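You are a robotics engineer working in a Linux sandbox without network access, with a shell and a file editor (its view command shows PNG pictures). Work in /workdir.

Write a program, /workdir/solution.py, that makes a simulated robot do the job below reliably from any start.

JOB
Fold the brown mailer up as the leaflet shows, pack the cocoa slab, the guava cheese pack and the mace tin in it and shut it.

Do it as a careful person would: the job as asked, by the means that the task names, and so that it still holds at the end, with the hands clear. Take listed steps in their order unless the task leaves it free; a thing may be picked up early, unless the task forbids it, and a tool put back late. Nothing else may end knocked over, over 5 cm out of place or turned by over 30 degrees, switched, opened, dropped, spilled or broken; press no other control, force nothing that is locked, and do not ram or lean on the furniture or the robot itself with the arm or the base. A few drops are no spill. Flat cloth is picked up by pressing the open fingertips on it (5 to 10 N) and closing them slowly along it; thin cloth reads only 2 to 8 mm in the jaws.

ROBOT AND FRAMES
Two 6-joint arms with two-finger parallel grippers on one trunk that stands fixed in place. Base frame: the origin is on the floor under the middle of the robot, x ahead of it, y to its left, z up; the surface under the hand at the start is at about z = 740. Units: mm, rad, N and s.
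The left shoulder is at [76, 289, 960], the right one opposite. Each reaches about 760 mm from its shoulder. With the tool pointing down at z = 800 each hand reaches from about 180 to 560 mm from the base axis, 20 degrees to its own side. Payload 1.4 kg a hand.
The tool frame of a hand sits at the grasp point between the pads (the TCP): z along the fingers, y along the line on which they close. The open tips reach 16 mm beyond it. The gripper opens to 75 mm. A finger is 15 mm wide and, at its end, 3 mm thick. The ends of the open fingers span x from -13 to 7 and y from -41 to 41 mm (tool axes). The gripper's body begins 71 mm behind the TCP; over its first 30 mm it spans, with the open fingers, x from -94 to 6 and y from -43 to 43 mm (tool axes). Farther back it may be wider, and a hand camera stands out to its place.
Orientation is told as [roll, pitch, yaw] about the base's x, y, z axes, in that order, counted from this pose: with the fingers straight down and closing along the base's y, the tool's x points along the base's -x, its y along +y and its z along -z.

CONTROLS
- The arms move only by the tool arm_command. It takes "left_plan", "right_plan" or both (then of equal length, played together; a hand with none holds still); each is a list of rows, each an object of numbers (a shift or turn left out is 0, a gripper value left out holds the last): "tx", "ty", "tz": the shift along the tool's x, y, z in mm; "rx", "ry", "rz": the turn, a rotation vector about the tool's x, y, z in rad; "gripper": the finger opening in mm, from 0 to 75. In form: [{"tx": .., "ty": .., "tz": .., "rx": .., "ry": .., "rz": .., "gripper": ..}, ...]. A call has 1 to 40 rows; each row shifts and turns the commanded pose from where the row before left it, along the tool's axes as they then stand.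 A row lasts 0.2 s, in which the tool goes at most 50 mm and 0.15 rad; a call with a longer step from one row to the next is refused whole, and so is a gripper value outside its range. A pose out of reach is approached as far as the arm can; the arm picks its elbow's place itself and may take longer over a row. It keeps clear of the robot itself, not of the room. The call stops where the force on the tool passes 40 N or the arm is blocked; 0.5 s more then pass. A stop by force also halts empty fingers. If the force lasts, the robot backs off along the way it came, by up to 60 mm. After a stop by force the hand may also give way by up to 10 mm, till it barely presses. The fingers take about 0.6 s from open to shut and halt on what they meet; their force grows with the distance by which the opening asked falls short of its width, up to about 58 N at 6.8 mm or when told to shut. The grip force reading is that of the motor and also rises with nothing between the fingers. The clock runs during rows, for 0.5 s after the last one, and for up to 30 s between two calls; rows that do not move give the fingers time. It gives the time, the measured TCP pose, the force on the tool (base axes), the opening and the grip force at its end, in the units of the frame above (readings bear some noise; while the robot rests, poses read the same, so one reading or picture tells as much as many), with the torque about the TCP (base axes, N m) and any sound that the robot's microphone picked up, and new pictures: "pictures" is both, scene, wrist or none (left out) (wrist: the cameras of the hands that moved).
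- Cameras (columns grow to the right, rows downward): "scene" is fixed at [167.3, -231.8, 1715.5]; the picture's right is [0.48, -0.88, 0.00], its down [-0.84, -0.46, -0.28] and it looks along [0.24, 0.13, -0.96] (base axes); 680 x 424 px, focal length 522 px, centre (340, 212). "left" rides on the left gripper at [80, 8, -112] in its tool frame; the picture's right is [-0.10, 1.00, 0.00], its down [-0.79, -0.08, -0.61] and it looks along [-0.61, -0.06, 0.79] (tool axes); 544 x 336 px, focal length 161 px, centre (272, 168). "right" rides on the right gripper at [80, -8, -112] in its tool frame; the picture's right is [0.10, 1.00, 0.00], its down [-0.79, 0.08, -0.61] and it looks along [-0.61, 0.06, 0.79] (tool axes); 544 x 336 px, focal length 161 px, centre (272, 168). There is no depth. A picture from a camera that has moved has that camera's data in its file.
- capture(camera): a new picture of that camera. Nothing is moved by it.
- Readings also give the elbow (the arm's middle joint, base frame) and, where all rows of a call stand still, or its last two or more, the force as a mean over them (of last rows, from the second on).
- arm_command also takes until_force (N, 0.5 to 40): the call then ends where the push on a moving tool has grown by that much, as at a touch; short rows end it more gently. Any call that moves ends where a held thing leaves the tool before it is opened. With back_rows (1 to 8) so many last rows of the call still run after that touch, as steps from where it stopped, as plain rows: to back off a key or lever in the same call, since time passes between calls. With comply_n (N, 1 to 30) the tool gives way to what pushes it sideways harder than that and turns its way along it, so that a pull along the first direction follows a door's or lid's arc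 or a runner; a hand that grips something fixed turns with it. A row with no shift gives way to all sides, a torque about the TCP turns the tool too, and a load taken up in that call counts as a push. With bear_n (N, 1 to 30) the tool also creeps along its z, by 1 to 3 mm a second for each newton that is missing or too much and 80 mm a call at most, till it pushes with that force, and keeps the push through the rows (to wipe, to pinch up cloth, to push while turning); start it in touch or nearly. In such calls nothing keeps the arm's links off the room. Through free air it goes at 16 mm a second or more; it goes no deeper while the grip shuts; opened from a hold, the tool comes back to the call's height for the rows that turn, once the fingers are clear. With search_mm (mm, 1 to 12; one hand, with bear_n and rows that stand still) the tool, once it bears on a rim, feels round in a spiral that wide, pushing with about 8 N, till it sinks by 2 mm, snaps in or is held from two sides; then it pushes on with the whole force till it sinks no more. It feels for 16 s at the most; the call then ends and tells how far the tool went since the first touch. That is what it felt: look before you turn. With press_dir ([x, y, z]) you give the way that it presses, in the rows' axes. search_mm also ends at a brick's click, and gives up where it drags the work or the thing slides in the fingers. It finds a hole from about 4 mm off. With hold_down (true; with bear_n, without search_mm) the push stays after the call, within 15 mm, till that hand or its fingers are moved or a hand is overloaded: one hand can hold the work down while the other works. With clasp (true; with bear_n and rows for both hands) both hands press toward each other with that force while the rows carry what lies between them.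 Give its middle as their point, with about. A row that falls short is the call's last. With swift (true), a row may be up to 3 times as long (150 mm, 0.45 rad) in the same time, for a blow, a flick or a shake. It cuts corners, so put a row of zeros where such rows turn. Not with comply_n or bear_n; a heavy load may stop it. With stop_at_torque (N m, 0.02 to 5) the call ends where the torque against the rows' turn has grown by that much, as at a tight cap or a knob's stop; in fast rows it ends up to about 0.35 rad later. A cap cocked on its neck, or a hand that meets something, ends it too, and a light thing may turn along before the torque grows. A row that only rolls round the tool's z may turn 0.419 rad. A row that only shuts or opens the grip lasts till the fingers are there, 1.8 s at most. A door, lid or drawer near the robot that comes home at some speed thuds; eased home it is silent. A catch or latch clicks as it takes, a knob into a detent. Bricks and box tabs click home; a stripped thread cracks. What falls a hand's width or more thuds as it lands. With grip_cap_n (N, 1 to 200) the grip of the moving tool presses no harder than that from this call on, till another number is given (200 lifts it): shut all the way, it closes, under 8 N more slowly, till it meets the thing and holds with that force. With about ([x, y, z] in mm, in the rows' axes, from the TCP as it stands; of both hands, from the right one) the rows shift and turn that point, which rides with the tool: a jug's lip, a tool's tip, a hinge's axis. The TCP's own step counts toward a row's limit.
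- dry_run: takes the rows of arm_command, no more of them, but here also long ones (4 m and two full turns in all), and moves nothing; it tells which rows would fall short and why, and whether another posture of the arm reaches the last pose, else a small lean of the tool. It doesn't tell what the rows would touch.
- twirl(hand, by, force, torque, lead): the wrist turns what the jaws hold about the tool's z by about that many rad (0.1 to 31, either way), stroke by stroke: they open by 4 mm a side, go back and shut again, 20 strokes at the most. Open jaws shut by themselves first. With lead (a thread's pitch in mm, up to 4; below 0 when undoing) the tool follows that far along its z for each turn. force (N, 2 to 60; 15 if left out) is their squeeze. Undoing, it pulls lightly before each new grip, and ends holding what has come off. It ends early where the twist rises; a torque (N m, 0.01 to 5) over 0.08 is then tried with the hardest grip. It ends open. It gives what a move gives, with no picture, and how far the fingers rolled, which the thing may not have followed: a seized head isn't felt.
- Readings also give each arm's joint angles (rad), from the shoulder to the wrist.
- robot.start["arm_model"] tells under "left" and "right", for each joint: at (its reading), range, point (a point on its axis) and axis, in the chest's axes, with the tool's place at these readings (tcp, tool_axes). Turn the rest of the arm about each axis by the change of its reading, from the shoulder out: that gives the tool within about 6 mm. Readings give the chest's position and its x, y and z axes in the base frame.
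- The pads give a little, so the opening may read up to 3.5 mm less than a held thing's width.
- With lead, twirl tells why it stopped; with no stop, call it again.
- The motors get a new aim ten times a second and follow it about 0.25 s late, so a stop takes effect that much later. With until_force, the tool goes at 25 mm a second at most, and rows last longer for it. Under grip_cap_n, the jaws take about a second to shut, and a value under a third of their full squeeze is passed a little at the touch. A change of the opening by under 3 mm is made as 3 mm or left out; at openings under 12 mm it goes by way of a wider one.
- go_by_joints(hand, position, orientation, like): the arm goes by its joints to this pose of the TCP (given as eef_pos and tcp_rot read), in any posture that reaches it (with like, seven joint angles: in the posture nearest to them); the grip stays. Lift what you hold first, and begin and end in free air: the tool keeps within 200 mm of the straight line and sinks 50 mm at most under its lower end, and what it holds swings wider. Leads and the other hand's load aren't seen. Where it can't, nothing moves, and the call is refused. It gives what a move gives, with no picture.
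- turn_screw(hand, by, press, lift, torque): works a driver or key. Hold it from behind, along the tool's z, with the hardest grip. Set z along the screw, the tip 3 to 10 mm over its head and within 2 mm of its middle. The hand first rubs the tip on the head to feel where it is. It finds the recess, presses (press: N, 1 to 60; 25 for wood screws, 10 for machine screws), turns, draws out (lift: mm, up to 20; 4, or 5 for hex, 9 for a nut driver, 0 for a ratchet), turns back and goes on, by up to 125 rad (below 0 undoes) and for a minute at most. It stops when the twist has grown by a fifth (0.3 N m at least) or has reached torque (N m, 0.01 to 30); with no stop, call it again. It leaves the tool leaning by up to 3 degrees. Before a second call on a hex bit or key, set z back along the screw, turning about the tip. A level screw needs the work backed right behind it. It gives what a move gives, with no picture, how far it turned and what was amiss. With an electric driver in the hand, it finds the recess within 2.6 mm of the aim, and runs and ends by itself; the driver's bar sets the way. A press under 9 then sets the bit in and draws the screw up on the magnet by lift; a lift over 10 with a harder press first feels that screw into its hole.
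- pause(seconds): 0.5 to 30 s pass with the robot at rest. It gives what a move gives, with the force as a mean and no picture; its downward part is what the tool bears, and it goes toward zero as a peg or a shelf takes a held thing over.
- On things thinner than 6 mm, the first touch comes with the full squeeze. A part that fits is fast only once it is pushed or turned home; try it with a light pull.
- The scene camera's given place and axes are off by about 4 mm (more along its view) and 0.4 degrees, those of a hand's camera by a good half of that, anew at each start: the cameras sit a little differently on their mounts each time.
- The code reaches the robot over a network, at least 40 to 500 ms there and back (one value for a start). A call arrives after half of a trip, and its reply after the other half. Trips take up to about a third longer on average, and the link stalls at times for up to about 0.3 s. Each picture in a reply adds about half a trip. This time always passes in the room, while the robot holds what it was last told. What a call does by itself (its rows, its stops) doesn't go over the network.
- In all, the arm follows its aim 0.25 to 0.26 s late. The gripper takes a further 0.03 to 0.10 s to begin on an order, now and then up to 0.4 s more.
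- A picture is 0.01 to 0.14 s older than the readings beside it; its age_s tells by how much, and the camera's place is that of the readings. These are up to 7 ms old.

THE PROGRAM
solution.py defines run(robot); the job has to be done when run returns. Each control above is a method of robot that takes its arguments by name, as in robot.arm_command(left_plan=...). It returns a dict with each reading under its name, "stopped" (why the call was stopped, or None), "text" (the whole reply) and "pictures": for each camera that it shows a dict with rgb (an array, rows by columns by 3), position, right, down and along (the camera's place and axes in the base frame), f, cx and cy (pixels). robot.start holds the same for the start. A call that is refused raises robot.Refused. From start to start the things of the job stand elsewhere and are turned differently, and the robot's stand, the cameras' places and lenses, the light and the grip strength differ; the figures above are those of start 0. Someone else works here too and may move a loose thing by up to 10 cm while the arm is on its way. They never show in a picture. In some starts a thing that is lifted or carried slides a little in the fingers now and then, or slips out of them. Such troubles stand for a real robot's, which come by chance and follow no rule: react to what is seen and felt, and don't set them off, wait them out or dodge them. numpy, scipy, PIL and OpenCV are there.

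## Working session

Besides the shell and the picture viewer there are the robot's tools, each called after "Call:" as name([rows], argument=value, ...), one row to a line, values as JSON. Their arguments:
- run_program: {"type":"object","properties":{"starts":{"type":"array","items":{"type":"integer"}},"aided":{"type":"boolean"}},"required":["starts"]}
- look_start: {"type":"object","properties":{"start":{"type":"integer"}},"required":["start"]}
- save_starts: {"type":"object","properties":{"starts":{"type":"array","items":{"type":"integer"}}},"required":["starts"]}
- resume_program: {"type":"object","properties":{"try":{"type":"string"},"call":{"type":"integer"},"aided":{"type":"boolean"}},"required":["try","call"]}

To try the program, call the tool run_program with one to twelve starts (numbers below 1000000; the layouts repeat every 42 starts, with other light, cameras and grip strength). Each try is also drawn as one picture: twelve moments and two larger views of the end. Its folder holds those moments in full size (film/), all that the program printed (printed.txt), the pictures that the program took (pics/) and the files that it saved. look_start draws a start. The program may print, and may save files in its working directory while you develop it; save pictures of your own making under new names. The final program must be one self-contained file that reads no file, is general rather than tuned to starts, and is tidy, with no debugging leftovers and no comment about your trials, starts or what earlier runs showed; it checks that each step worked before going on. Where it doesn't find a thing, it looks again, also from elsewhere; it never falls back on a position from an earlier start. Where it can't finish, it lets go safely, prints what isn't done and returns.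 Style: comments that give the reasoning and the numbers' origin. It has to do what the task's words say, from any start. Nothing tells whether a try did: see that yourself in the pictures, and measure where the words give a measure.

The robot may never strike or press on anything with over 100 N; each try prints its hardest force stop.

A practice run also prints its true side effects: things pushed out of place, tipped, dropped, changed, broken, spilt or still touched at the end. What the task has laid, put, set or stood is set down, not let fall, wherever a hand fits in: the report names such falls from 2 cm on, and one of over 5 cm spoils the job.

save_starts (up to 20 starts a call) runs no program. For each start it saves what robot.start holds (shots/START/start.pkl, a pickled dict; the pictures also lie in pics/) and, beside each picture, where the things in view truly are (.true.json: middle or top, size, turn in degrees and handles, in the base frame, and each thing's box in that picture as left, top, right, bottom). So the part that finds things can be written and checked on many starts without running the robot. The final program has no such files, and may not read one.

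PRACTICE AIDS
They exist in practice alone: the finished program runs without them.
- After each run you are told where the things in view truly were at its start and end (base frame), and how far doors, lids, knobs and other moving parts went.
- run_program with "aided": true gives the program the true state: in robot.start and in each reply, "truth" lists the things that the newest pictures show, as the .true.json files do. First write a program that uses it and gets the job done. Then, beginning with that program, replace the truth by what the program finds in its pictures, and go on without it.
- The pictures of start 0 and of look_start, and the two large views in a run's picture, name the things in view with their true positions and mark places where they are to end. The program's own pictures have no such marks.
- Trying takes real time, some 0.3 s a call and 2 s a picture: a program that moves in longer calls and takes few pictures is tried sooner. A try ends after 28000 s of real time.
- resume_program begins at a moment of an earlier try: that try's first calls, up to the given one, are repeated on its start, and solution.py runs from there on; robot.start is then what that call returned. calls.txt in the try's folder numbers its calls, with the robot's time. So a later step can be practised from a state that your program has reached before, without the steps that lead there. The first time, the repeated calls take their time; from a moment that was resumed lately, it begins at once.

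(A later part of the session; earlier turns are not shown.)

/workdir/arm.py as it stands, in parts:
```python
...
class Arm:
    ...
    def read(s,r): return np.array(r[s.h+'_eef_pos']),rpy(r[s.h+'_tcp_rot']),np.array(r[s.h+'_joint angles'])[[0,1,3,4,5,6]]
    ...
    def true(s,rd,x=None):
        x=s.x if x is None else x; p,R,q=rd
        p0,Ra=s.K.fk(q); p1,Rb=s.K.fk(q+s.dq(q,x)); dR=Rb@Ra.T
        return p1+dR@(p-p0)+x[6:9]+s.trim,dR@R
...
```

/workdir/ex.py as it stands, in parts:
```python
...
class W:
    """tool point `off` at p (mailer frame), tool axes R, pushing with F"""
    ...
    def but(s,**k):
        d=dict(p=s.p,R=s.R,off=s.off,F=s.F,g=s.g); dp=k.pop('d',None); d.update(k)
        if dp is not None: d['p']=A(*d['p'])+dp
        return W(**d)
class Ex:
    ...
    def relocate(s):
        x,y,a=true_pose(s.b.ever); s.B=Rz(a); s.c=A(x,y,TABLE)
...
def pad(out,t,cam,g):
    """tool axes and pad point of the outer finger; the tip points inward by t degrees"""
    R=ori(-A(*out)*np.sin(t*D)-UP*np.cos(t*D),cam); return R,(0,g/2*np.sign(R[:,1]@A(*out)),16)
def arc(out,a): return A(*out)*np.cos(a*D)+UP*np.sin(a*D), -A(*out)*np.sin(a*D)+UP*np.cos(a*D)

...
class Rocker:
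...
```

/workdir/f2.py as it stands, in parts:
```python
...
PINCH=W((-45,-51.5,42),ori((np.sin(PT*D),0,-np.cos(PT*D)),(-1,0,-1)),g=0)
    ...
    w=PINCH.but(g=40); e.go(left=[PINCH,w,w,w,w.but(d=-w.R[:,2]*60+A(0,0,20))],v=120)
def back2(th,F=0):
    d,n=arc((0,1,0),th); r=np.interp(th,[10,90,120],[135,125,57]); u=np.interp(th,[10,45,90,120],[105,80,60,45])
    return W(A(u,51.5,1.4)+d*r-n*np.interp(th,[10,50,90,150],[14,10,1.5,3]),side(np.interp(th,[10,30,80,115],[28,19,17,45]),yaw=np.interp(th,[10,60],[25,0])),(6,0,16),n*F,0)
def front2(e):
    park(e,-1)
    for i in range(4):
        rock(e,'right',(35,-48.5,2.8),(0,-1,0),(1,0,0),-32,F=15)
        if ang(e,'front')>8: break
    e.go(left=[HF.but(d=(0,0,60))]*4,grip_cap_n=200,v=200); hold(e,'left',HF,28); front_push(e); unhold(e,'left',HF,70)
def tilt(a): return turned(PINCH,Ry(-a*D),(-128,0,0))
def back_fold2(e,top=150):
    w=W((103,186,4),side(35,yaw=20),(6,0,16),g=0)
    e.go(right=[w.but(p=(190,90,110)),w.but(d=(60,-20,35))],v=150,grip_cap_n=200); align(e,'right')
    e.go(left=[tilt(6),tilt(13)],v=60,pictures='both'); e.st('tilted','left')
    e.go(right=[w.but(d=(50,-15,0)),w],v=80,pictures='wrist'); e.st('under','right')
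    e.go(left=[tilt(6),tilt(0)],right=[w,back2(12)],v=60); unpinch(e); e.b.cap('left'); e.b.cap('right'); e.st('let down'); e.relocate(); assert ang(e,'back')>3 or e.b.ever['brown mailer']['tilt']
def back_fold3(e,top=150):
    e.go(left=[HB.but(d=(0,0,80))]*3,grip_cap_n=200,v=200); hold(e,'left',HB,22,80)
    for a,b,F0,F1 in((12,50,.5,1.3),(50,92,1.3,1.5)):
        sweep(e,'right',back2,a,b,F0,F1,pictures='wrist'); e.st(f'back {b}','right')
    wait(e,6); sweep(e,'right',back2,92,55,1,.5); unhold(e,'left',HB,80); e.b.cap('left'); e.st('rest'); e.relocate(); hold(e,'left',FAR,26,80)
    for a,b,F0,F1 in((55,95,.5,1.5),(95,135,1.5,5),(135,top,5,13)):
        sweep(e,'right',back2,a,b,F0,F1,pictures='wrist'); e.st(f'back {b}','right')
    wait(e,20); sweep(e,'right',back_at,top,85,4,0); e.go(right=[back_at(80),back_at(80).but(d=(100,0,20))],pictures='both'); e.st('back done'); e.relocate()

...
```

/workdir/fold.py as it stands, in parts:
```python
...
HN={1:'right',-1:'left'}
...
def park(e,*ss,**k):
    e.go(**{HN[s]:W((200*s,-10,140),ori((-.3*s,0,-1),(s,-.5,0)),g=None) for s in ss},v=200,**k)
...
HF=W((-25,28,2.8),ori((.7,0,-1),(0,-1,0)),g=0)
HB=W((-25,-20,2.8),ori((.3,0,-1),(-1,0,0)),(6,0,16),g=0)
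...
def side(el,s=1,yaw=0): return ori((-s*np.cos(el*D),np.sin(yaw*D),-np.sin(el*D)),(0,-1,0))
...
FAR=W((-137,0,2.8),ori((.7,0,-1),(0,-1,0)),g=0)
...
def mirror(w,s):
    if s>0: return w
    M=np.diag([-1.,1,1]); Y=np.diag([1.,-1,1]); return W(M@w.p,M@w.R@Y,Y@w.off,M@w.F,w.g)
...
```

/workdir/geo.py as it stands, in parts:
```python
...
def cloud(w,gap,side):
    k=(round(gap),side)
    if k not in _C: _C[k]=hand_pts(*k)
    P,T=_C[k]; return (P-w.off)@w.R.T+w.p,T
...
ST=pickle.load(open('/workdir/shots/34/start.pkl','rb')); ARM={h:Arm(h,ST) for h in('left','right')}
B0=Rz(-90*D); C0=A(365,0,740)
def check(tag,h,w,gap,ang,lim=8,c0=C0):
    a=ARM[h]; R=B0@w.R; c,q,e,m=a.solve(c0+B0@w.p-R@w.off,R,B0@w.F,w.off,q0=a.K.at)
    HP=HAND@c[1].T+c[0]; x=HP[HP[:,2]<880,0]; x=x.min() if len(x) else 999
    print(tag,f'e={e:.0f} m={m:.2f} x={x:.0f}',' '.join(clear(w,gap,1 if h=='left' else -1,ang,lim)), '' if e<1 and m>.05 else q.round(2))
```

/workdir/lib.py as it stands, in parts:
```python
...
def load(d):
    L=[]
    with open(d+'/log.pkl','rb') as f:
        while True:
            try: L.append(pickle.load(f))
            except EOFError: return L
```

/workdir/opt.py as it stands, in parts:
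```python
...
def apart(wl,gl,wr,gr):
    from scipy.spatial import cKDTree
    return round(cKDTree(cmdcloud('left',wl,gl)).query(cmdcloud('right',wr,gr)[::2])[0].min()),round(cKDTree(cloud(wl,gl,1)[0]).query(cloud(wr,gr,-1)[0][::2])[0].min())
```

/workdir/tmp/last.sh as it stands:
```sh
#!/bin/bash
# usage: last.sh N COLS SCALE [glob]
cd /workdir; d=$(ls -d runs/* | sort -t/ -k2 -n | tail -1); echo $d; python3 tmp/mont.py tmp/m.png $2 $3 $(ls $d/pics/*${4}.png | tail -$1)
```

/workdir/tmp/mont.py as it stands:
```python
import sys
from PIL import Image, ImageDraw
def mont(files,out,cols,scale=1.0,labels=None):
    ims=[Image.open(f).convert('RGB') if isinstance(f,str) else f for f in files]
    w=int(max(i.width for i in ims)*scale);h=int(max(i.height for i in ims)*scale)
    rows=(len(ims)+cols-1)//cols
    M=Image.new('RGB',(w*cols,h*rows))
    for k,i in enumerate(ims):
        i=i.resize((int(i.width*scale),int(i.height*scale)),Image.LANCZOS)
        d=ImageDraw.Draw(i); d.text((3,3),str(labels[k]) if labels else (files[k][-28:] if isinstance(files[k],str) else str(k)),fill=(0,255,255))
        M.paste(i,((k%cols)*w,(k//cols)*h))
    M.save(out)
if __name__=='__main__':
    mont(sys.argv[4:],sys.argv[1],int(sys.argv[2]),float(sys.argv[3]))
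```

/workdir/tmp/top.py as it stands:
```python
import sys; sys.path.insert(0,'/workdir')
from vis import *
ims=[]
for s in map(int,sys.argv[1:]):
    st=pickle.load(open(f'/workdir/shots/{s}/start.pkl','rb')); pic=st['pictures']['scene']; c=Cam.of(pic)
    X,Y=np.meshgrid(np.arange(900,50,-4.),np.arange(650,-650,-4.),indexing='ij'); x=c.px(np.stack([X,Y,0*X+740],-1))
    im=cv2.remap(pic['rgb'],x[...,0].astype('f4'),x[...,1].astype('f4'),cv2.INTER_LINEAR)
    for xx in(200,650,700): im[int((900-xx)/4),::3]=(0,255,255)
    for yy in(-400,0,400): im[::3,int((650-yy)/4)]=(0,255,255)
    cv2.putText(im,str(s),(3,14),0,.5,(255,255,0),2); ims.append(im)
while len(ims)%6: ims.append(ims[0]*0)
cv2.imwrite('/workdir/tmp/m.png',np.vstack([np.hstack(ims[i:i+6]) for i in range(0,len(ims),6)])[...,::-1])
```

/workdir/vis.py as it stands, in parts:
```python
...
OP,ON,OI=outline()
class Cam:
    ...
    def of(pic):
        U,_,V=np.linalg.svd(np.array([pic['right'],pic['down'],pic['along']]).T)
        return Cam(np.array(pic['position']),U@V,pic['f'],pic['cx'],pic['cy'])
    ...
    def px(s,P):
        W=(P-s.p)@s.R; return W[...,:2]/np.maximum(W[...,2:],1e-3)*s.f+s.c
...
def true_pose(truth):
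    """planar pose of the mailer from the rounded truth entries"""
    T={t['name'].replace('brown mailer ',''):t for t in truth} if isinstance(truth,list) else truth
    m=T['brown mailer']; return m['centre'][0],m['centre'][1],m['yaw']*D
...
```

View /workdir/tmp/m.png

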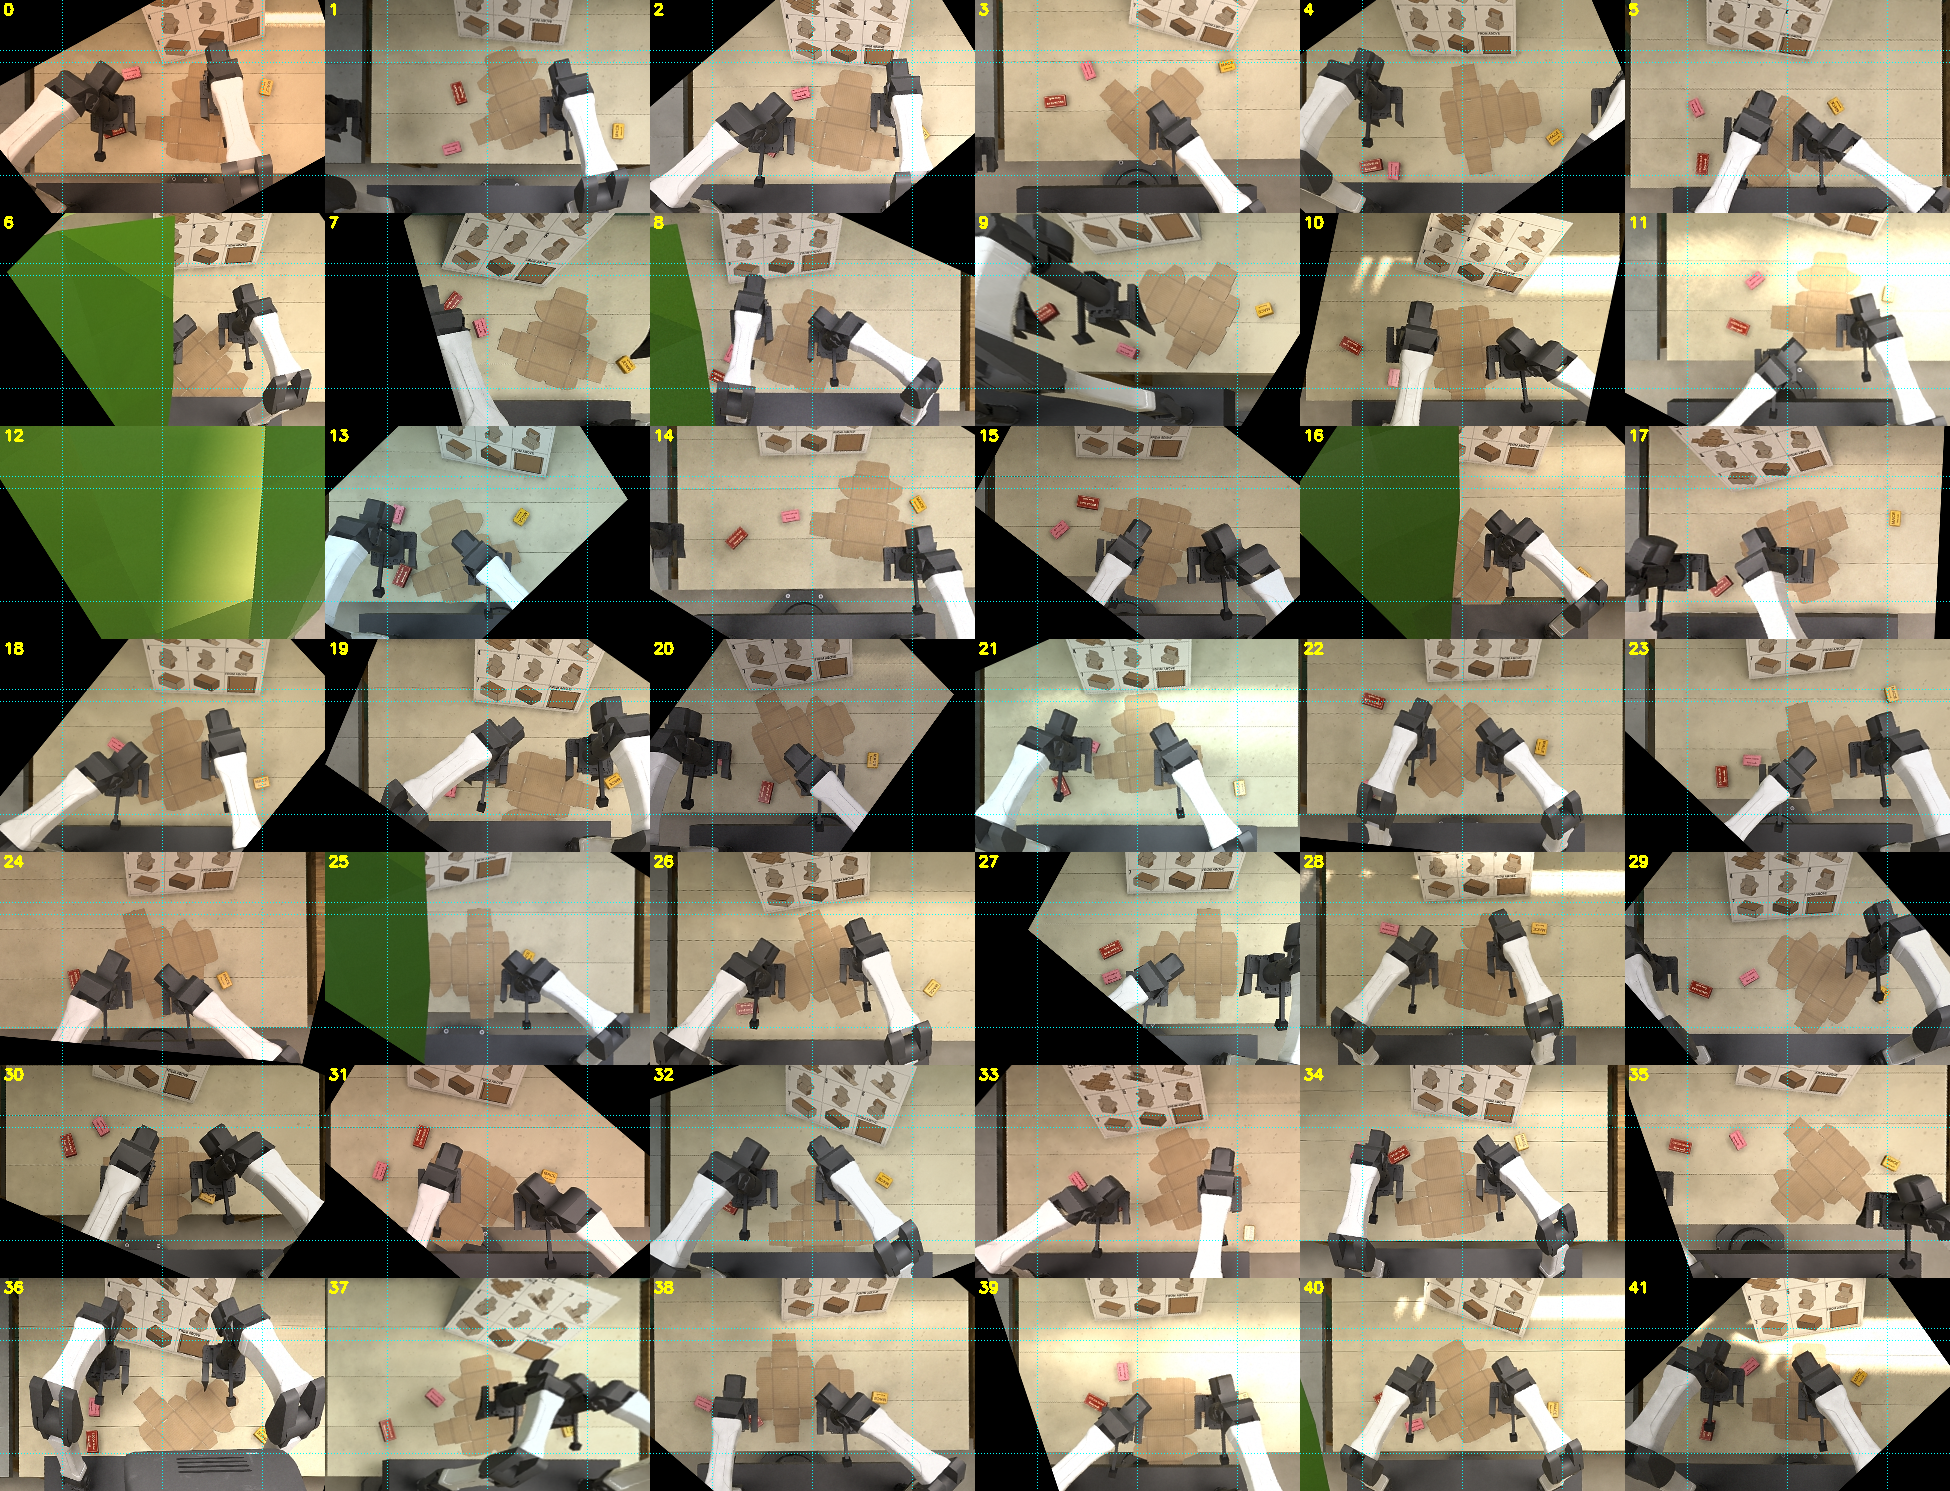

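```bash
cd /workdir
python3 - <<'E'
s=open('geo.py').read()
s=s.replace("B0=Rz(-90*D); C0=A(365,0,740)\n","B0=Rz(-90*D); C0=A(365,0,740)\ndef place(x,y,yaw): B0[:]=Rz(yaw*D); C0[:]=(x,y,740)\n")
open('geo.py','w').write(s)
s=open('f2.py').read()
a=s.index("def back2"); b=s.index("def front2")
s=s[:a]+'''def back2(th,F=0):
    d,n=arc((0,1,0),th); r=np.interp(th,[40,92,120],[172,165,57]); u=np.interp(th,[8,45,90,120],[56,50,45,45])
    return W(A(u,51.5,1.4)+d*r-n*np.interp(th,[8,40,90,150],[10,6,1.5,3]),side(np.interp(th,[8,30,80,115],[30,20,17,45])),(6,0,16),n*F,0)
'''+s[b:]
open('f2.py','w').write(s)
E
cat > tmp/c15.py <<'E'
import sys; sys.path.insert(0,'/workdir')
from opt import *
from f2 import *
import glob
mn=[]
for s in range(42):
    st=json=__import__('json').load(open(glob.glob(f'/workdir/shots/{s}/pics/*scene.true.json')[0]))
    try: x,y,a=true_pose(st if isinstance(st,list) else st['things'])
    except Exception as ex: continue
    P=OP@Rz(a).T+(x,y,0); k=P[:,0].argmin(); mn.append((int(P[k,0]),int(P[k,1]),s))
print(sorted(mn)[:10])
place(335,30,-130)
b={'front':91,'fearL':-26,'fearR':-26}
k=Rocker(None,'right',(0,-1,0),(1,0,0)); k.P=A(35,-48.5,2.8)
check('rock0','right',k.w(2.5,75,15),75,{}); check('rock1','right',k.w(-32,61,15),61,{'front':34})
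out=A(0,-1,0); H=A(24,-51.5,1.4)
def at(a,r=None,F=0,g=75):
    d,n=arc(out,a); R,o=pad(out,np.interp(a,[0,45],[16,22]),(1,0,0),75)
    return W(H+d*(r or np.interp(a,[4,22,45,90,150],[62,57,52,52,54])),R@Ry(-22*D),A(*o)+A(6,0,0),n*F,g)
check('push0','right',at(3,76),75,{'front':13})
for a,F in((45,3),(100,4),(152,14)): check(a,'right',at(a,F=F),75,{'front':a}); print(apart(HF.but(F=(0,0,-26)),0,at(a,F=F),75))
check('HF','left',HF.but(F=(0,0,-26)),0,{}); check('HB','left',HB.but(F=(0,0,-22)),0,b); check('FAR','left',FAR.but(F=(0,0,-26)),0,b)
check('pinch','left',PINCH,3,b); check('tilt','left',tilt(13),3,{})
check('under','right',W((56,224,4),side(35),(6,0,16),g=0),0,{})
for th in (8,30,50,70,92,105,120,135,150):
    w=back2(th,2); check(th,'right',w,0,{**b,'back':th}); print('   xmax',(cloud(w,0,-1)[0]@B0.T+C0)[:,0].max().round(),apart((HB if th<100 else FAR).but(F=(0,0,-24)),0,w,0))
E
python3 tmp/c15.py
```

```text
[(33, -201, 19), (59, -268, 6), (78, -171, 36), (108, -56, 39), (119, 37, 32), (123, 106, 5), (131, 22, 10), (143, 132, 31), (144, -11, 16), (161, -94, 29)]
rock0 e=0 m=0.77 x=163 base/tip:0 front/tip:3 
rock1 e=0 m=0.80 x=231 base/tip:0 front/tip:0 
push0 e=0 m=1.15 x=135  
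45 e=0 m=1.03 x=166 front/tip:0 front/finger:0 
(61, 57)
100 e=0 m=1.05 x=250 front/tip:0 front/finger:5 
(59, 39)
152 e=0 m=1.08 x=217 front/tip:0 
(72, 24)
HF e=0 m=0.70 x=341 base/tip:0 base/finger:8 
HB e=0 m=0.48 x=241 base/tip:0 front/body:5 
FAR e=0 m=0.50 x=399 outerL/tip:0 outerL/finger:8 topL/tip:6 topL/finger:8 
pinch e=9 m=0.00 x=289 front/tip:0 front/finger:0 fearL/finger:0 [ 0.3  0.7  1.8  1.   0.8 -2.1]
tilt e=71 m=0.00 x=283  [ 0.2  0.9  1.6  1.4  0.7 -2.1]
under e=0 m=0.85 x=328 flap/tip:0 flap/finger:5 table/finger:8 
8 e=0 m=0.76 x=327 flap/tip:0 flap/finger:0 
   xmax 520.0 (184, 158)
30 e=0 m=0.52 x=306 flap/tip:0 flap/finger:0 
   xmax 501.0 (178, 146)
50 e=0 m=0.51 x=348 lid/tip:7 lid/finger:7 flap/tip:0 flap/finger:0 
   xmax 472.0 (164, 135)
70 e=0 m=0.36 x=380 lid/tip:3 lid/finger:4 flap/tip:0 flap/finger:0 
   xmax 433.0 (124, 86)
92 e=0 m=0.33 x=325 lid/tip:0 lid/finger:2 flap/tip:0 flap/finger:0 
   xmax 390.0 (76, 30)
105 e=0 m=0.37 x=255 lid/tip:0 lid/finger:1 wingR/finger:3 wingR/body:3 
   xmax 380.0 (232, 189)
120 e=0 m=0.44 x=182 back/tip:0 back/finger:4 lid/tip:5 lid/finger:5 
   xmax 389.0 (213, 186)
135 e=0 m=0.42 x=173 back/tip:0 back/finger:5 lid/tip:7 lid/finger:7 
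   xmax 379.0 (214, 184)
150 e=0 m=0.41 x=167 back/tip:0 back/finger:7 lid/tip:8 
   xmax 372.0 (214, 181)
```

```bash
cd /workdir && cat > tmp/top2.py <<'E'
import sys; sys.path.insert(0,'/workdir')
from vis import *
ims=[]
for s in map(int,sys.argv[1:]):
    st=pickle.load(open(f'/workdir/shots/{s}/start.pkl','rb')); pic=st['pictures']['scene']; c=Cam.of(pic)
    X,Y=np.meshgrid(np.arange(760,520,-2.),np.arange(420,-420,-2.),indexing='ij'); x=c.px(np.stack([X,Y,0*X+740],-1))
    im=cv2.remap(pic['rgb'],x[...,0].astype('f4'),x[...,1].astype('f4'),cv2.INTER_LINEAR)
    for xx in(600,650): im[int((760-xx)/2),::3]=(0,0,255)
    for yy in(-200,0,200): im[::3,int((420-yy)/2)]=(0,0,255)
    cv2.putText(im,str(s),(3,14),0,.5,(255,0,0),2); ims.append(im)
while len(ims)%3: ims.append(ims[0]*0)
cv2.imwrite('/workdir/tmp/m.png',np.vstack([np.hstack(ims[i:i+3]) for i in range(0,len(ims),3)])[...,::-1])
E
python3 tmp/top2.py 0 2 7 8 10 17 19 26 29 32 33 36 37 41 40
```

```text
(no output)
```

View /workdir/tmp/m.png

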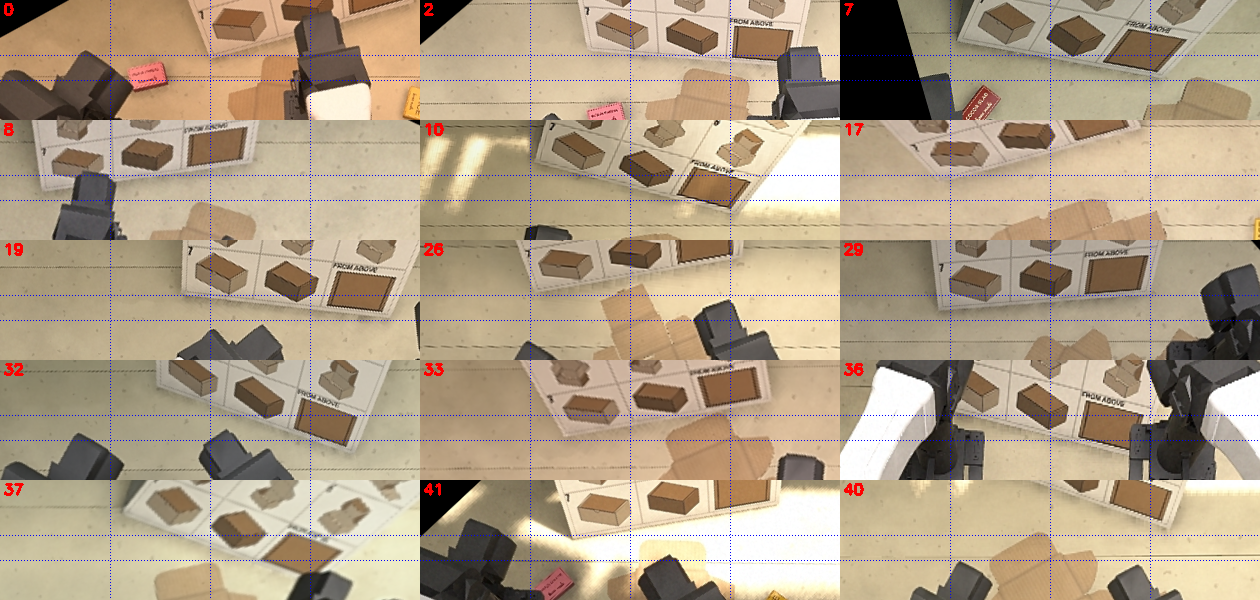

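```bash
cd /workdir
cat > tmp/c15.py <<'E'
import sys; sys.path.insert(0,'/workdir')
from opt import *
from f2 import *
for yaw in(-110,):
  place(328,-20,yaw); print('blank xmax',(OP@B0.T+C0)[:,0].max())
  b={'front':91,'fearL':-26,'fearR':-26}
  for s in(1,-1):
    h=HN[s]; M=lambda w:mirror(w,s); print(h)
    k=Rocker(None,'right',(0,-1,0),(1,0,0)); k.P=A(35,-48.5,2.8)
    check('rock0',h,M(k.w(2.5,75,15)),75,{}); check('rock1',h,M(k.w(-32,61,15)),61,{'front':34})
    out=A(0,-1,0); H=A(24,-51.5,1.4)
    def at(a,r=None,F=0,g=75):
        d,n=arc(out,a); R,o=pad(out,np.interp(a,[0,45],[16,22]),(1,0,0),75)
        return M(W(H+d*(r or np.interp(a,[4,22,45,90,150],[62,57,52,52,54])),R@Ry(-22*D),A(*o)+A(6,0,0),n*F,g))
    check('push0',h,at(3,72),75,{'front':13})
    for a,F in((45,3),(100,4),(152,14)): check(a,h,at(a,F=F),75,{'front':a})
    check('HF',HN[-s],M(HF.but(F=(0,0,-26))),0,{})
  check('HB','left',HB.but(F=(0,0,-22)),0,b); check('FAR','left',FAR.but(F=(0,0,-26)),0,b)
  check('pinch','left',PINCH,3,b); check('tilt','left',tilt(13),3,{})
  check('under','right',W((56,224,4),side(35),(6,0,16),g=0),0,{})
  for th in (8,30,50,70,92,105,120,135,150):
    w=back2(th,2); check(th,'right',w,0,{**b,'back':th}); print('   xmax',(cloud(w,0,-1)[0]@B0.T+C0)[:,0].max().round())
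E
python3 tmp/c15.py
```

```text
blank xmax 603.6091774675848
right
rock0 e=0 m=1.00 x=175 base/tip:0 front/tip:3 
rock1 e=0 m=0.67 x=223 base/tip:0 front/tip:0 
push0 e=0 m=0.74 x=155  
45 e=0 m=0.78 x=190 front/tip:0 front/finger:0 
100 e=0 m=0.81 x=249 front/tip:0 front/finger:5 
152 e=0 m=0.79 x=257 front/tip:0 
HF e=0 m=1.00 x=274 base/tip:0 base/finger:8 
left
rock0 e=0 m=1.00 x=165 base/tip:0 front/tip:3 
rock1 e=0 m=0.30 x=246 base/tip:0 front/tip:0 
push0 e=0 m=0.58 x=164  
45 e=0 m=0.67 x=245 front/tip:0 front/finger:0 
100 e=0 m=0.86 x=293 front/tip:0 front/finger:5 
152 e=0 m=0.90 x=276 front/tip:0 
HF e=0 m=0.68 x=177 base/tip:0 base/finger:8 
HB e=0 m=0.98 x=236 base/tip:0 front/body:5 
FAR e=0 m=0.99 x=298 outerL/tip:0 outerL/finger:8 topL/tip:6 topL/finger:8 
pinch e=0 m=0.68 x=255 front/tip:0 front/finger:0 fearL/finger:0 
tilt e=0 m=0.43 x=258  
under e=0 m=0.65 x=395 flap/tip:0 flap/finger:5 table/finger:8 
8 e=0 m=0.54 x=395 flap/tip:0 flap/finger:0 
   xmax 599.0
30 e=0 m=0.40 x=372 flap/tip:0 flap/finger:0 
   xmax 579.0
50 e=0 m=0.40 x=421 lid/tip:7 lid/finger:7 flap/tip:0 flap/finger:0 
   xmax 543.0
70 e=0 m=0.43 x=410 lid/tip:3 lid/finger:4 flap/tip:0 flap/finger:0 
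   xmax 493.0
92 e=0 m=0.60 x=345 lid/tip:0 lid/finger:2 flap/tip:0 flap/finger:0 
   xmax 436.0
105 e=0 m=0.56 x=293 lid/tip:0 lid/finger:1 wingR/finger:3 wingR/body:3 
   xmax 418.0
120 e=0 m=0.61 x=207 back/tip:0 back/finger:4 lid/tip:5 lid/finger:5 
   xmax 423.0
135 e=0 m=0.56 x=197 back/tip:0 back/finger:5 lid/tip:7 lid/finger:7 
   xmax 412.0
150 e=0 m=0.53 x=189 back/tip:0 back/finger:7 lid/tip:8 
   xmax 403.0
```

```bash
cd /workdir && python3 - <<'E'
s=open('f2.py').read()
s=s.replace("    w=W((103,186,4),side(35,yaw=20),(6,0,16),g=0)\n","    w=W((62,226,4),side(37),(6,0,16),g=0)\n")
s=s.replace("w.but(d=(60,-20,35))","w.but(d=(70,-5,35))").replace("w.but(d=(50,-15,0))","w.but(d=(50,0,0))")
s=s.replace("right=[w,back2(12)]","right=[w,back2(10)]").replace("((12,50,.5,1.3)","((10,50,.5,1.1)").replace("(50,92,1.3,1.5)","(50,92,1.1,1.2)")
s=s.replace("tilt(6),tilt(13)","tilt(7),tilt(14)")
s+='''
def shift(e,x,y,yaw):
    e.B=Rz(yaw*D); e.c=A(x,y,TABLE); e.go(left=[PINCH]*2,v=60,w=.3,pictures='both'); e.st('shifted','left'); e.relocate()
'''
open('f2.py','w').write(s)
E
cat > solution.py <<'E'
import sys; sys.path.insert(0,'/workdir')
from f2 import *
def run(robot):
    e=Ex(robot,34); shift(e,328,-20,-110); back_fold2(e); back_fold3(e)
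E
```

```text
(no output)
```

Call:
resume_program(try="052_start34", call=42, aided=true)

```text
start 34: the program crashed; ended at 115 s after 9 calls; force stops 0; side effects: none; picture: runs/056_start34/film.png
truly, at the start (base frame, mm): brown mailer middle [341.0, 49.0, 741.0], turned -81.0 degrees; cocoa slab middle [543.0, 255.0, 748.0], turned -61.0 degrees; brown mailer inside top [345.0, 50.0, 743.0], turned -81.0 degrees; guava cheese pack middle [552.0, 411.0, 748.0], turned -31.0 degrees; mace tin middle [595.0, -233.0, 748.0], turned -163.0 degrees; brown mailer right wall top middle [365.0, -101.0, 741.0], turned to -0.0 degrees (shut 90.0, open 0.0); brown mailer right outer wall middle [359.0, -65.0, 741.0], turned to -0.0 degrees (shut 90.0, open 0.0); brown mailer right front ear middle [276.0, -65.0, 741.0], turned to -0.0 degrees (shut 90.0, open 0.0); brown mailer right inner wall middle [370.0, -135.0, 741.0], turned to -0.0 degrees (shut 90.0, open 0.0); brown mailer right back ear middle [439.0, -39.0, 741.0], turned to 0.0 degrees (shut 90.0, open 0.0); brown mailer front wall middle [259.0, 36.0, 741.0], turned to 0.0 degrees (shut 90.0, open 0.0); brown mailer left inner wall middle [313.0, 234.0, 741.0], turned to -0.0 degrees (shut 90.0, open 0.0); brown mailer left wall top middle [318.0, 199.0, 741.0], turned to -0.0 degrees (shut 90.0, open 0.0); brown mailer left outer wall middle [324.0, 164.0, 741.0], turned to -0.0 degrees (shut 90.0, open 0.0); brown mailer back wall middle [425.0, 62.0, 741.0], turned to -0.0 degrees (shut 90.0, open 0.0); brown mailer left front ear middle [244.0, 138.0, 741.0], turned to -0.0 degrees (shut 90.0, open 0.0)
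truly, at the end (base frame, mm): brown mailer middle [338.0, -11.0, 742.0], turned -108.0 degrees; cocoa slab middle [543.0, 255.0, 748.0], turned -61.0 degrees; brown mailer inside top [341.0, -12.0, 743.0], turned -108.0 degrees; guava cheese pack middle [552.0, 411.0, 748.0], turned -31.0 degrees; mace tin middle [595.0, -233.0, 748.0], turned -163.0 degrees; brown mailer right lid wing middle [467.0, -153.0, 742.0], turned to 0.3 degrees (shut 90.0, open 0.0); brown mailer left front ear middle [309.0, 103.0, 773.0], turned to -29.3 degrees (shut 90.0, open 0.0); brown mailer tuck flap middle [571.0, -85.0, 742.0], turned to 0.1 degrees (shut 90.0, open 0.0); brown mailer lid middle [496.0, -61.0, 742.0], turned to 0.1 degrees (shut 90.0, open 0.0); brown mailer left outer wall middle [373.0, 100.0, 742.0], turned to 0.3 degrees (shut 90.0, open 0.0); brown mailer front wall middle [289.0, 4.0, 774.0], turned to 91.6 degrees (shut 90.0, open 0.0); brown mailer right back ear middle [385.0, -134.0, 742.0], turned to 0.2 degrees (shut 90.0, open 0.0); brown mailer left inner wall middle [394.0, 167.0, 743.0], turned to 1.2 degrees (shut 90.0, open 0.0); brown mailer back wall middle [418.0, -36.0, 742.0], turned to 0.1 degrees (shut 90.0, open 0.0); brown mailer left back ear middle [447.0, 62.0, 742.0], turned to 1.3 degrees (shut 90.0, open 0.0); brown mailer left lid wing middle [525.0, 30.0, 742.0], turned to 1.1 degrees (shut 90.0, open 0.0)
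truly, parts that move: brown mailer right wall top turns from 90 (shut) to 0 (open) degrees: -0 at the start, -0 to 0.1 on the way, 0.1 at the end; brown mailer right outer wall turns from 90 (shut) to 0 (open) degrees: -0 at the start, -0 to 0.2 on the way, 0.2 at the end; brown mailer right front ear turns from 90 (shut) to 0 (open) degrees: -0 at the start, -29.3 to -0 on the way, -29.3 at the end; brown mailer right inner wall turns from 90 (shut) to 0 (open) degrees: -0 at the start, -0 to -0 on the way, -0 at the end; brown mailer right back ear turns from 90 (shut) to 0 (open) degrees: 0 at the start, 0 to 0.2 on the way, 0.2 at the end; brown mailer front wall turns from 90 (shut) to 0 (open) degrees: 0 at the start, 0 to 93.3 on the way, 91.6 at the end; brown mailer left inner wall turns from 90 (shut) to 0 (open) degrees: -0 at the start, -0 to 2.7 on the way, 1.2 at the end; brown mailer left wall top turns from 90 (shut) to 0 (open) degrees: -0 at the start, -0 to 3.1 on the way, 1.1 at the end
shifted front=89 fearR=-29 fearL=-29 | [334, -17, 742] -109  l[-46.  -48.6  43.4]F[ 0.8 -0.1 -1.1]
    align [1.9 2.1 1.8] [ 0.5 -0.4  0.3] 110
tilted front=89 fearR=-29 fearL=-29 bearL=1 outerL=6 topL=3 innerL=3 | [337, -11, 770] -109 13 l[-58.4 -51.7  60.1]F[-0.4 -0.4  1.2]
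under front=89 fearL=-29 bearL=1 outerL=6 topL=3 innerL=3 | [337, -11, 770] -109 13 r[ 63.  224.8   6. ]F[-1.   0.5 -0.5]
let down front=92 fearL=-29 bearL=1 topL=1 innerL=1 | [338, -11, 742] -108 
Traceback (most recent call last):
  File "solution.py", line 4, in run
    e=Ex(robot,34); shift(e,328,-20,-110); back_fold2(e); back_fold3(e)
                                           ~~~~~~~~~~^^^
  File "/workdir/f2.py", line 27, in back_fold2
    e.go(left=[tilt(6),tilt(0)],right=[w,back2(10)],v=60); unpinch(e); e.b.cap('left'); e.b.cap('right'); e.st('let down'); e.relocate(); assert ang(e,'back')>3 or e.b.ever['brown mailer']['tilt']
                                                                                                                                                 ^^^^^^^^^^^^^^^^^^^^^^^^^^^^^^^^^^^^^^^^^^^^^^^^^^^
AssertionError
```

```bash
cd /workdir && tmp/last.sh 8 4 0.85 '*'; ls runs/056_start34/pics/*.png
```

```text
runs/056_start34
runs/056_start34/pics/058_left.png
runs/056_start34/pics/059_left.png
runs/056_start34/pics/059_scene.png
runs/056_start34/pics/061_right.png
runs/056_start34/pics/063_left.png
runs/056_start34/pics/063_scene.png
runs/056_start34/pics/064_right.png
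runs/056_start34/pics/068_left.png
runs/056_start34/pics/069_right.png
```

View /workdir/tmp/m.png

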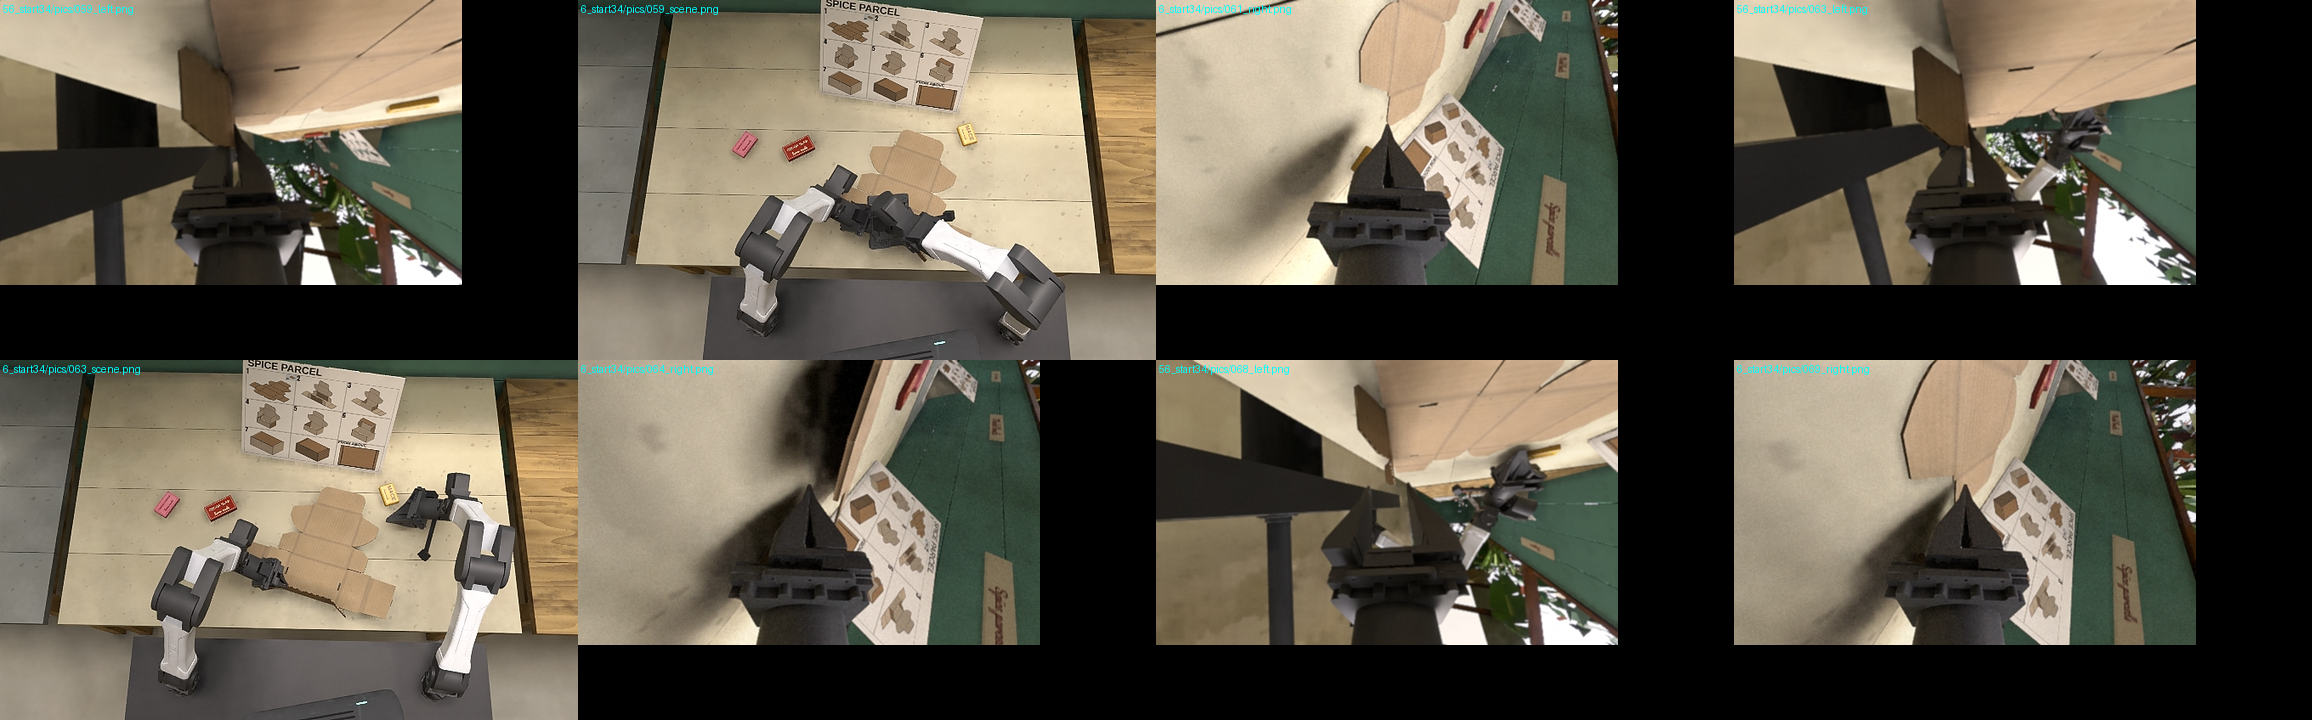

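```bash
cd /workdir && python3 - <<'E'
s=open('f2.py').read()
s=s.replace("W((62,226,4),side(37)","W((30,226,4),side(36)").replace("w.but(d=(70,-5,35))","w.but(d=(100,-5,35))").replace("w.but(d=(50,0,0))","w.but(d=(70,0,0))")
s=s.replace("e.go(left=[tilt(6),tilt(0)],right=[w,back2(10)],v=60)","e.go(left=[tilt(14),tilt(7),tilt(0)],right=[back2(15)],v=60)").replace("((10,50,.5,1.1)","((15,50,.5,1.1)")
s=s.replace("u=np.interp(th,[8,45,90,120],[56,50,45,45])","u=np.interp(th,[15,45,90,120],[35,40,45,45])").replace("np.interp(th,[8,40,90,150],[10,6,1.5,3]),side(np.interp(th,[8,30,80,115],[30,20,17,45]))","np.interp(th,[15,45,90,150],[22,11,1.5,3]),side(np.interp(th,[15,30,80,115],[25,18,17,45]))")
open('f2.py','w').write(s)
E
cat > solution.py <<'E'
import sys; sys.path.insert(0,'/workdir')
from f2 import *
def run(robot):
    e=Ex(robot,34); park(e,1); shift(e,328,-20,-110); back_fold2(e); back_fold3(e)
E
```

```text
(no output)
```

Call:
resume_program(try="052_start34", call=42, aided=true)

```text
start 34: the program ran to its end; ended at 183 s after 27 calls; force stops 0; side effects: spice mailer left side is still touched; picture: runs/057_start34/film.png
truly, at the start (base frame, mm): brown mailer middle [341.0, 49.0, 741.0], turned -81.0 degrees; cocoa slab middle [543.0, 255.0, 748.0], turned -61.0 degrees; brown mailer inside top [345.0, 50.0, 743.0], turned -81.0 degrees; guava cheese pack middle [552.0, 411.0, 748.0], turned -31.0 degrees; mace tin middle [595.0, -233.0, 748.0], turned -163.0 degrees; brown mailer right wall top middle [365.0, -101.0, 741.0], turned to -0.0 degrees (shut 90.0, open 0.0); brown mailer right outer wall middle [359.0, -65.0, 741.0], turned to -0.0 degrees (shut 90.0, open 0.0); brown mailer right front ear middle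 [276.0, -65.0, 741.0], turned to -0.0 degrees (shut 90.0, open 0.0); brown mailer right inner wall middle [370.0, -135.0, 741.0], turned to -0.0 degrees (shut 90.0, open 0.0); brown mailer right back ear middle [439.0, -39.0, 741.0], turned to 0.0 degrees (shut 90.0, open 0.0); brown mailer front wall middle [259.0, 36.0, 741.0], turned to 0.0 degrees (shut 90.0, open 0.0); brown mailer left inner wall middle [313.0, 234.0, 741.0], turned to -0.0 degrees (shut 90.0, open 0.0); brown mailer left wall top middle [318.0, 199.0, 741.0], turned to -0.0 degrees (shut 90.0, open 0.0); brown mailer left outer wall middle [324.0, 164.0, 741.0], turned to -0.0 degrees (shut 90.0, open 0.0); brown mailer back wall middle [425.0, 62.0, 741.0], turned to -0.0 degrees (shut 90.0, open 0.0); brown mailer left front ear middle [244.0, 138.0, 741.0], turned to -0.0 degrees (shut 90.0, open 0.0)
truly, at the end (base frame, mm): brown mailer middle [327.0, -3.0, 741.0], turned -111.0 degrees; brown mailer inside top [331.0, -4.0, 743.0], turned -111.0 degrees; guava cheese pack middle [552.0, 411.0, 748.0], turned -31.0 degrees; mace tin middle [595.0, -233.0, 748.0], turned -163.0 degrees; brown mailer left wall top middle [381.0, 139.0, 742.0], turned to 1.1 degrees (shut 90.0, open 0.0); brown mailer left outer wall middle [369.0, 106.0, 741.0], turned to -0.0 degrees (shut 90.0, open 0.0); brown mailer left inner wall middle [394.0, 172.0, 743.0], turned to 1.2 degrees (shut 90.0, open 0.0); brown mailer left back ear middle [416.0, 74.0, 772.0], turned to -0.9 degrees (shut 90.0, open 0.0); brown mailer left front ear middle [305.0, 113.0, 773.0], turned to -29.2 degrees (shut 90.0, open 0.0); brown mailer right lid wing middle [353.0, -115.0, 856.0], turned to 0.2 degrees (shut 90.0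, open 0.0); brown mailer right back ear middle [342.0, -118.0, 772.0], turned to -0.1 degrees (shut 90.0, open 0.0); brown mailer right inner wall middle [261.0, -177.0, 742.0], turned to -0.0 degrees (shut 90.0, open 0.0); brown mailer right wall top middle [273.0, -145.0, 742.0], turned to 0.1 degrees (shut 90.0, open 0.0); brown mailer left lid wing middle [421.0, 65.0, 856.0], turned to 1.2 degrees (shut 90.0, open 0.0); brown mailer right outer wall middle [286.0, -111.0, 742.0], turned to 0.0 degrees (shut 90.0, open 0.0); brown mailer back wall middle [379.0, -22.0, 774.0], turned to 83.6 degrees (shut 90.0, open 0.0)
truly, parts that move: brown mailer right wall top turns from 90 (shut) to 0 (open) degrees: -0 at the start, -0 to 0.1 on the way, 0.1 at the end; brown mailer right outer wall turns from 90 (shut) to 0 (open) degrees: -0 at the start, -0 to 0.2 on the way, 0 at the end; brown mailer right front ear turns from 90 (shut) to 0 (open) degrees: -0 at the start, -29.3 to -0 on the way, -29.2 at the end; brown mailer right inner wall turns from 90 (shut) to 0 (open) degrees: -0 at the start, -0 to -0 on the way, -0 at the end; brown mailer right back ear turns from 90 (shut) to 0 (open) degrees: 0 at the start, -12.7 to 0.2 on the way, -0.1 at the end; brown mailer front wall turns from 90 (shut) to 0 (open) degrees: 0 at the start, 0 to 97.6 on the way, 91.4 at the end; brown mailer left inner wall turns from 90 (shut) to 0 (open) degrees: -0 at the start, -0 to 2.8 on the way, 1.2 at the end; brown mailer left wall top turns from 90 (shut) to 0 (open) degrees: -0 at the start, -0 to 3.2 on the way, 1.1 at the end
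shifted front=89 fearR=-29 fearL=-29 | [334, -16, 742] -109  l[-45.9 -50.   43.3]F[ 0.5 -0.3 -0.7]
    align [0.4 1.3 2.4] [ 0.5 -0.2 -0.1] 110
tilted front=90 fearR=-29 fearL=-29 bearL=1 outerL=6 topL=3 innerL=3 | [338, -9, 769] -109 13 l[-59.  -50.8  59.4]F[ 0.1 -0.3  0.7]
under front=90 fearR=-29 fearL=-29 bearL=2 outerL=7 topL=3 innerL=3 | [338, -9, 769] -109 13 r[ 30.3 224.9   6.2]F[-0.3  0.2 -0.4]
let down front=92 back=1 lid=0 fearL=-29 bearL=1 outerL=1 topL=1 innerL=1 | [339, -10, 748] -108 7
back 50 front=92 back=44 lid=10 fearR=-29 fearL=-29 bearL=1 outerL=1 topL=1 | [341, -10, 741] -106  r[ 43.2 165.4 117.9]F[-1.3 -0.1  2.2]
back 92 front=92 back=78 lid=7 flap=-7 fearR=-29 fearL=-29 bearL=1 outerL=0 topL=1 | [339, -10, 741] -108  r[ 49.8  77.5 157.7]F[-1.1 -7.5  1.6]
rest front=91 back=49 lid=2 flap=-1 fearR=-29 fearL=-29 bearL=1 wingL=1 | [333, -5, 744] -109 3
back 95 back=89 lid=6 fearL=-29 bearL=1 topL=1 innerL=1 wingL=1 | [328, -3, 741] -111  r[ 45.9  37.5 153.4]F[-1.5 -1.1 -0.8]
back 135 back=137 lid=2 bearR=-2 fearL=-29 bearL=-3 topL=1 innerL=1 wingL=1 | [328, -3, 741] -111  r[49.5 -4.1 44.9]F[-3.3 -1.3 -7.2]
BODY right [45.   8.  38.3] 175.0
BODY right [45.   8.  38.3] 165.0
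BODY right [45.   3.6 32.5] 158.0
BODY right [45.   3.6 32.5] 150.0
RESYNC  right None [('right hand out of reach, approached as far as the arm can', "row 3 (row 3: the arm would meet the robot's body; short by 6.0 mm and 0.017 rad)")]
back 150 back=141 lid=2 fearR=-29 bearR=-7 fearL=-29 bearL=-7 topL=1 innerL=1 | [328, -3, 741] -111  r[49.2 -8.7 41.6]F[0. 0. 0.]
RESYNC  right None [('right hand out of reach, approached as far as the arm can', "row 1 (row 1: the arm would meet the robot's body; short by 13.0 mm and 0.035 rad)")]
back done back=84 fearL=-29 bearL=-1 topL=1 innerL=1 wingL=1 | [327, -3, 741] -111
```

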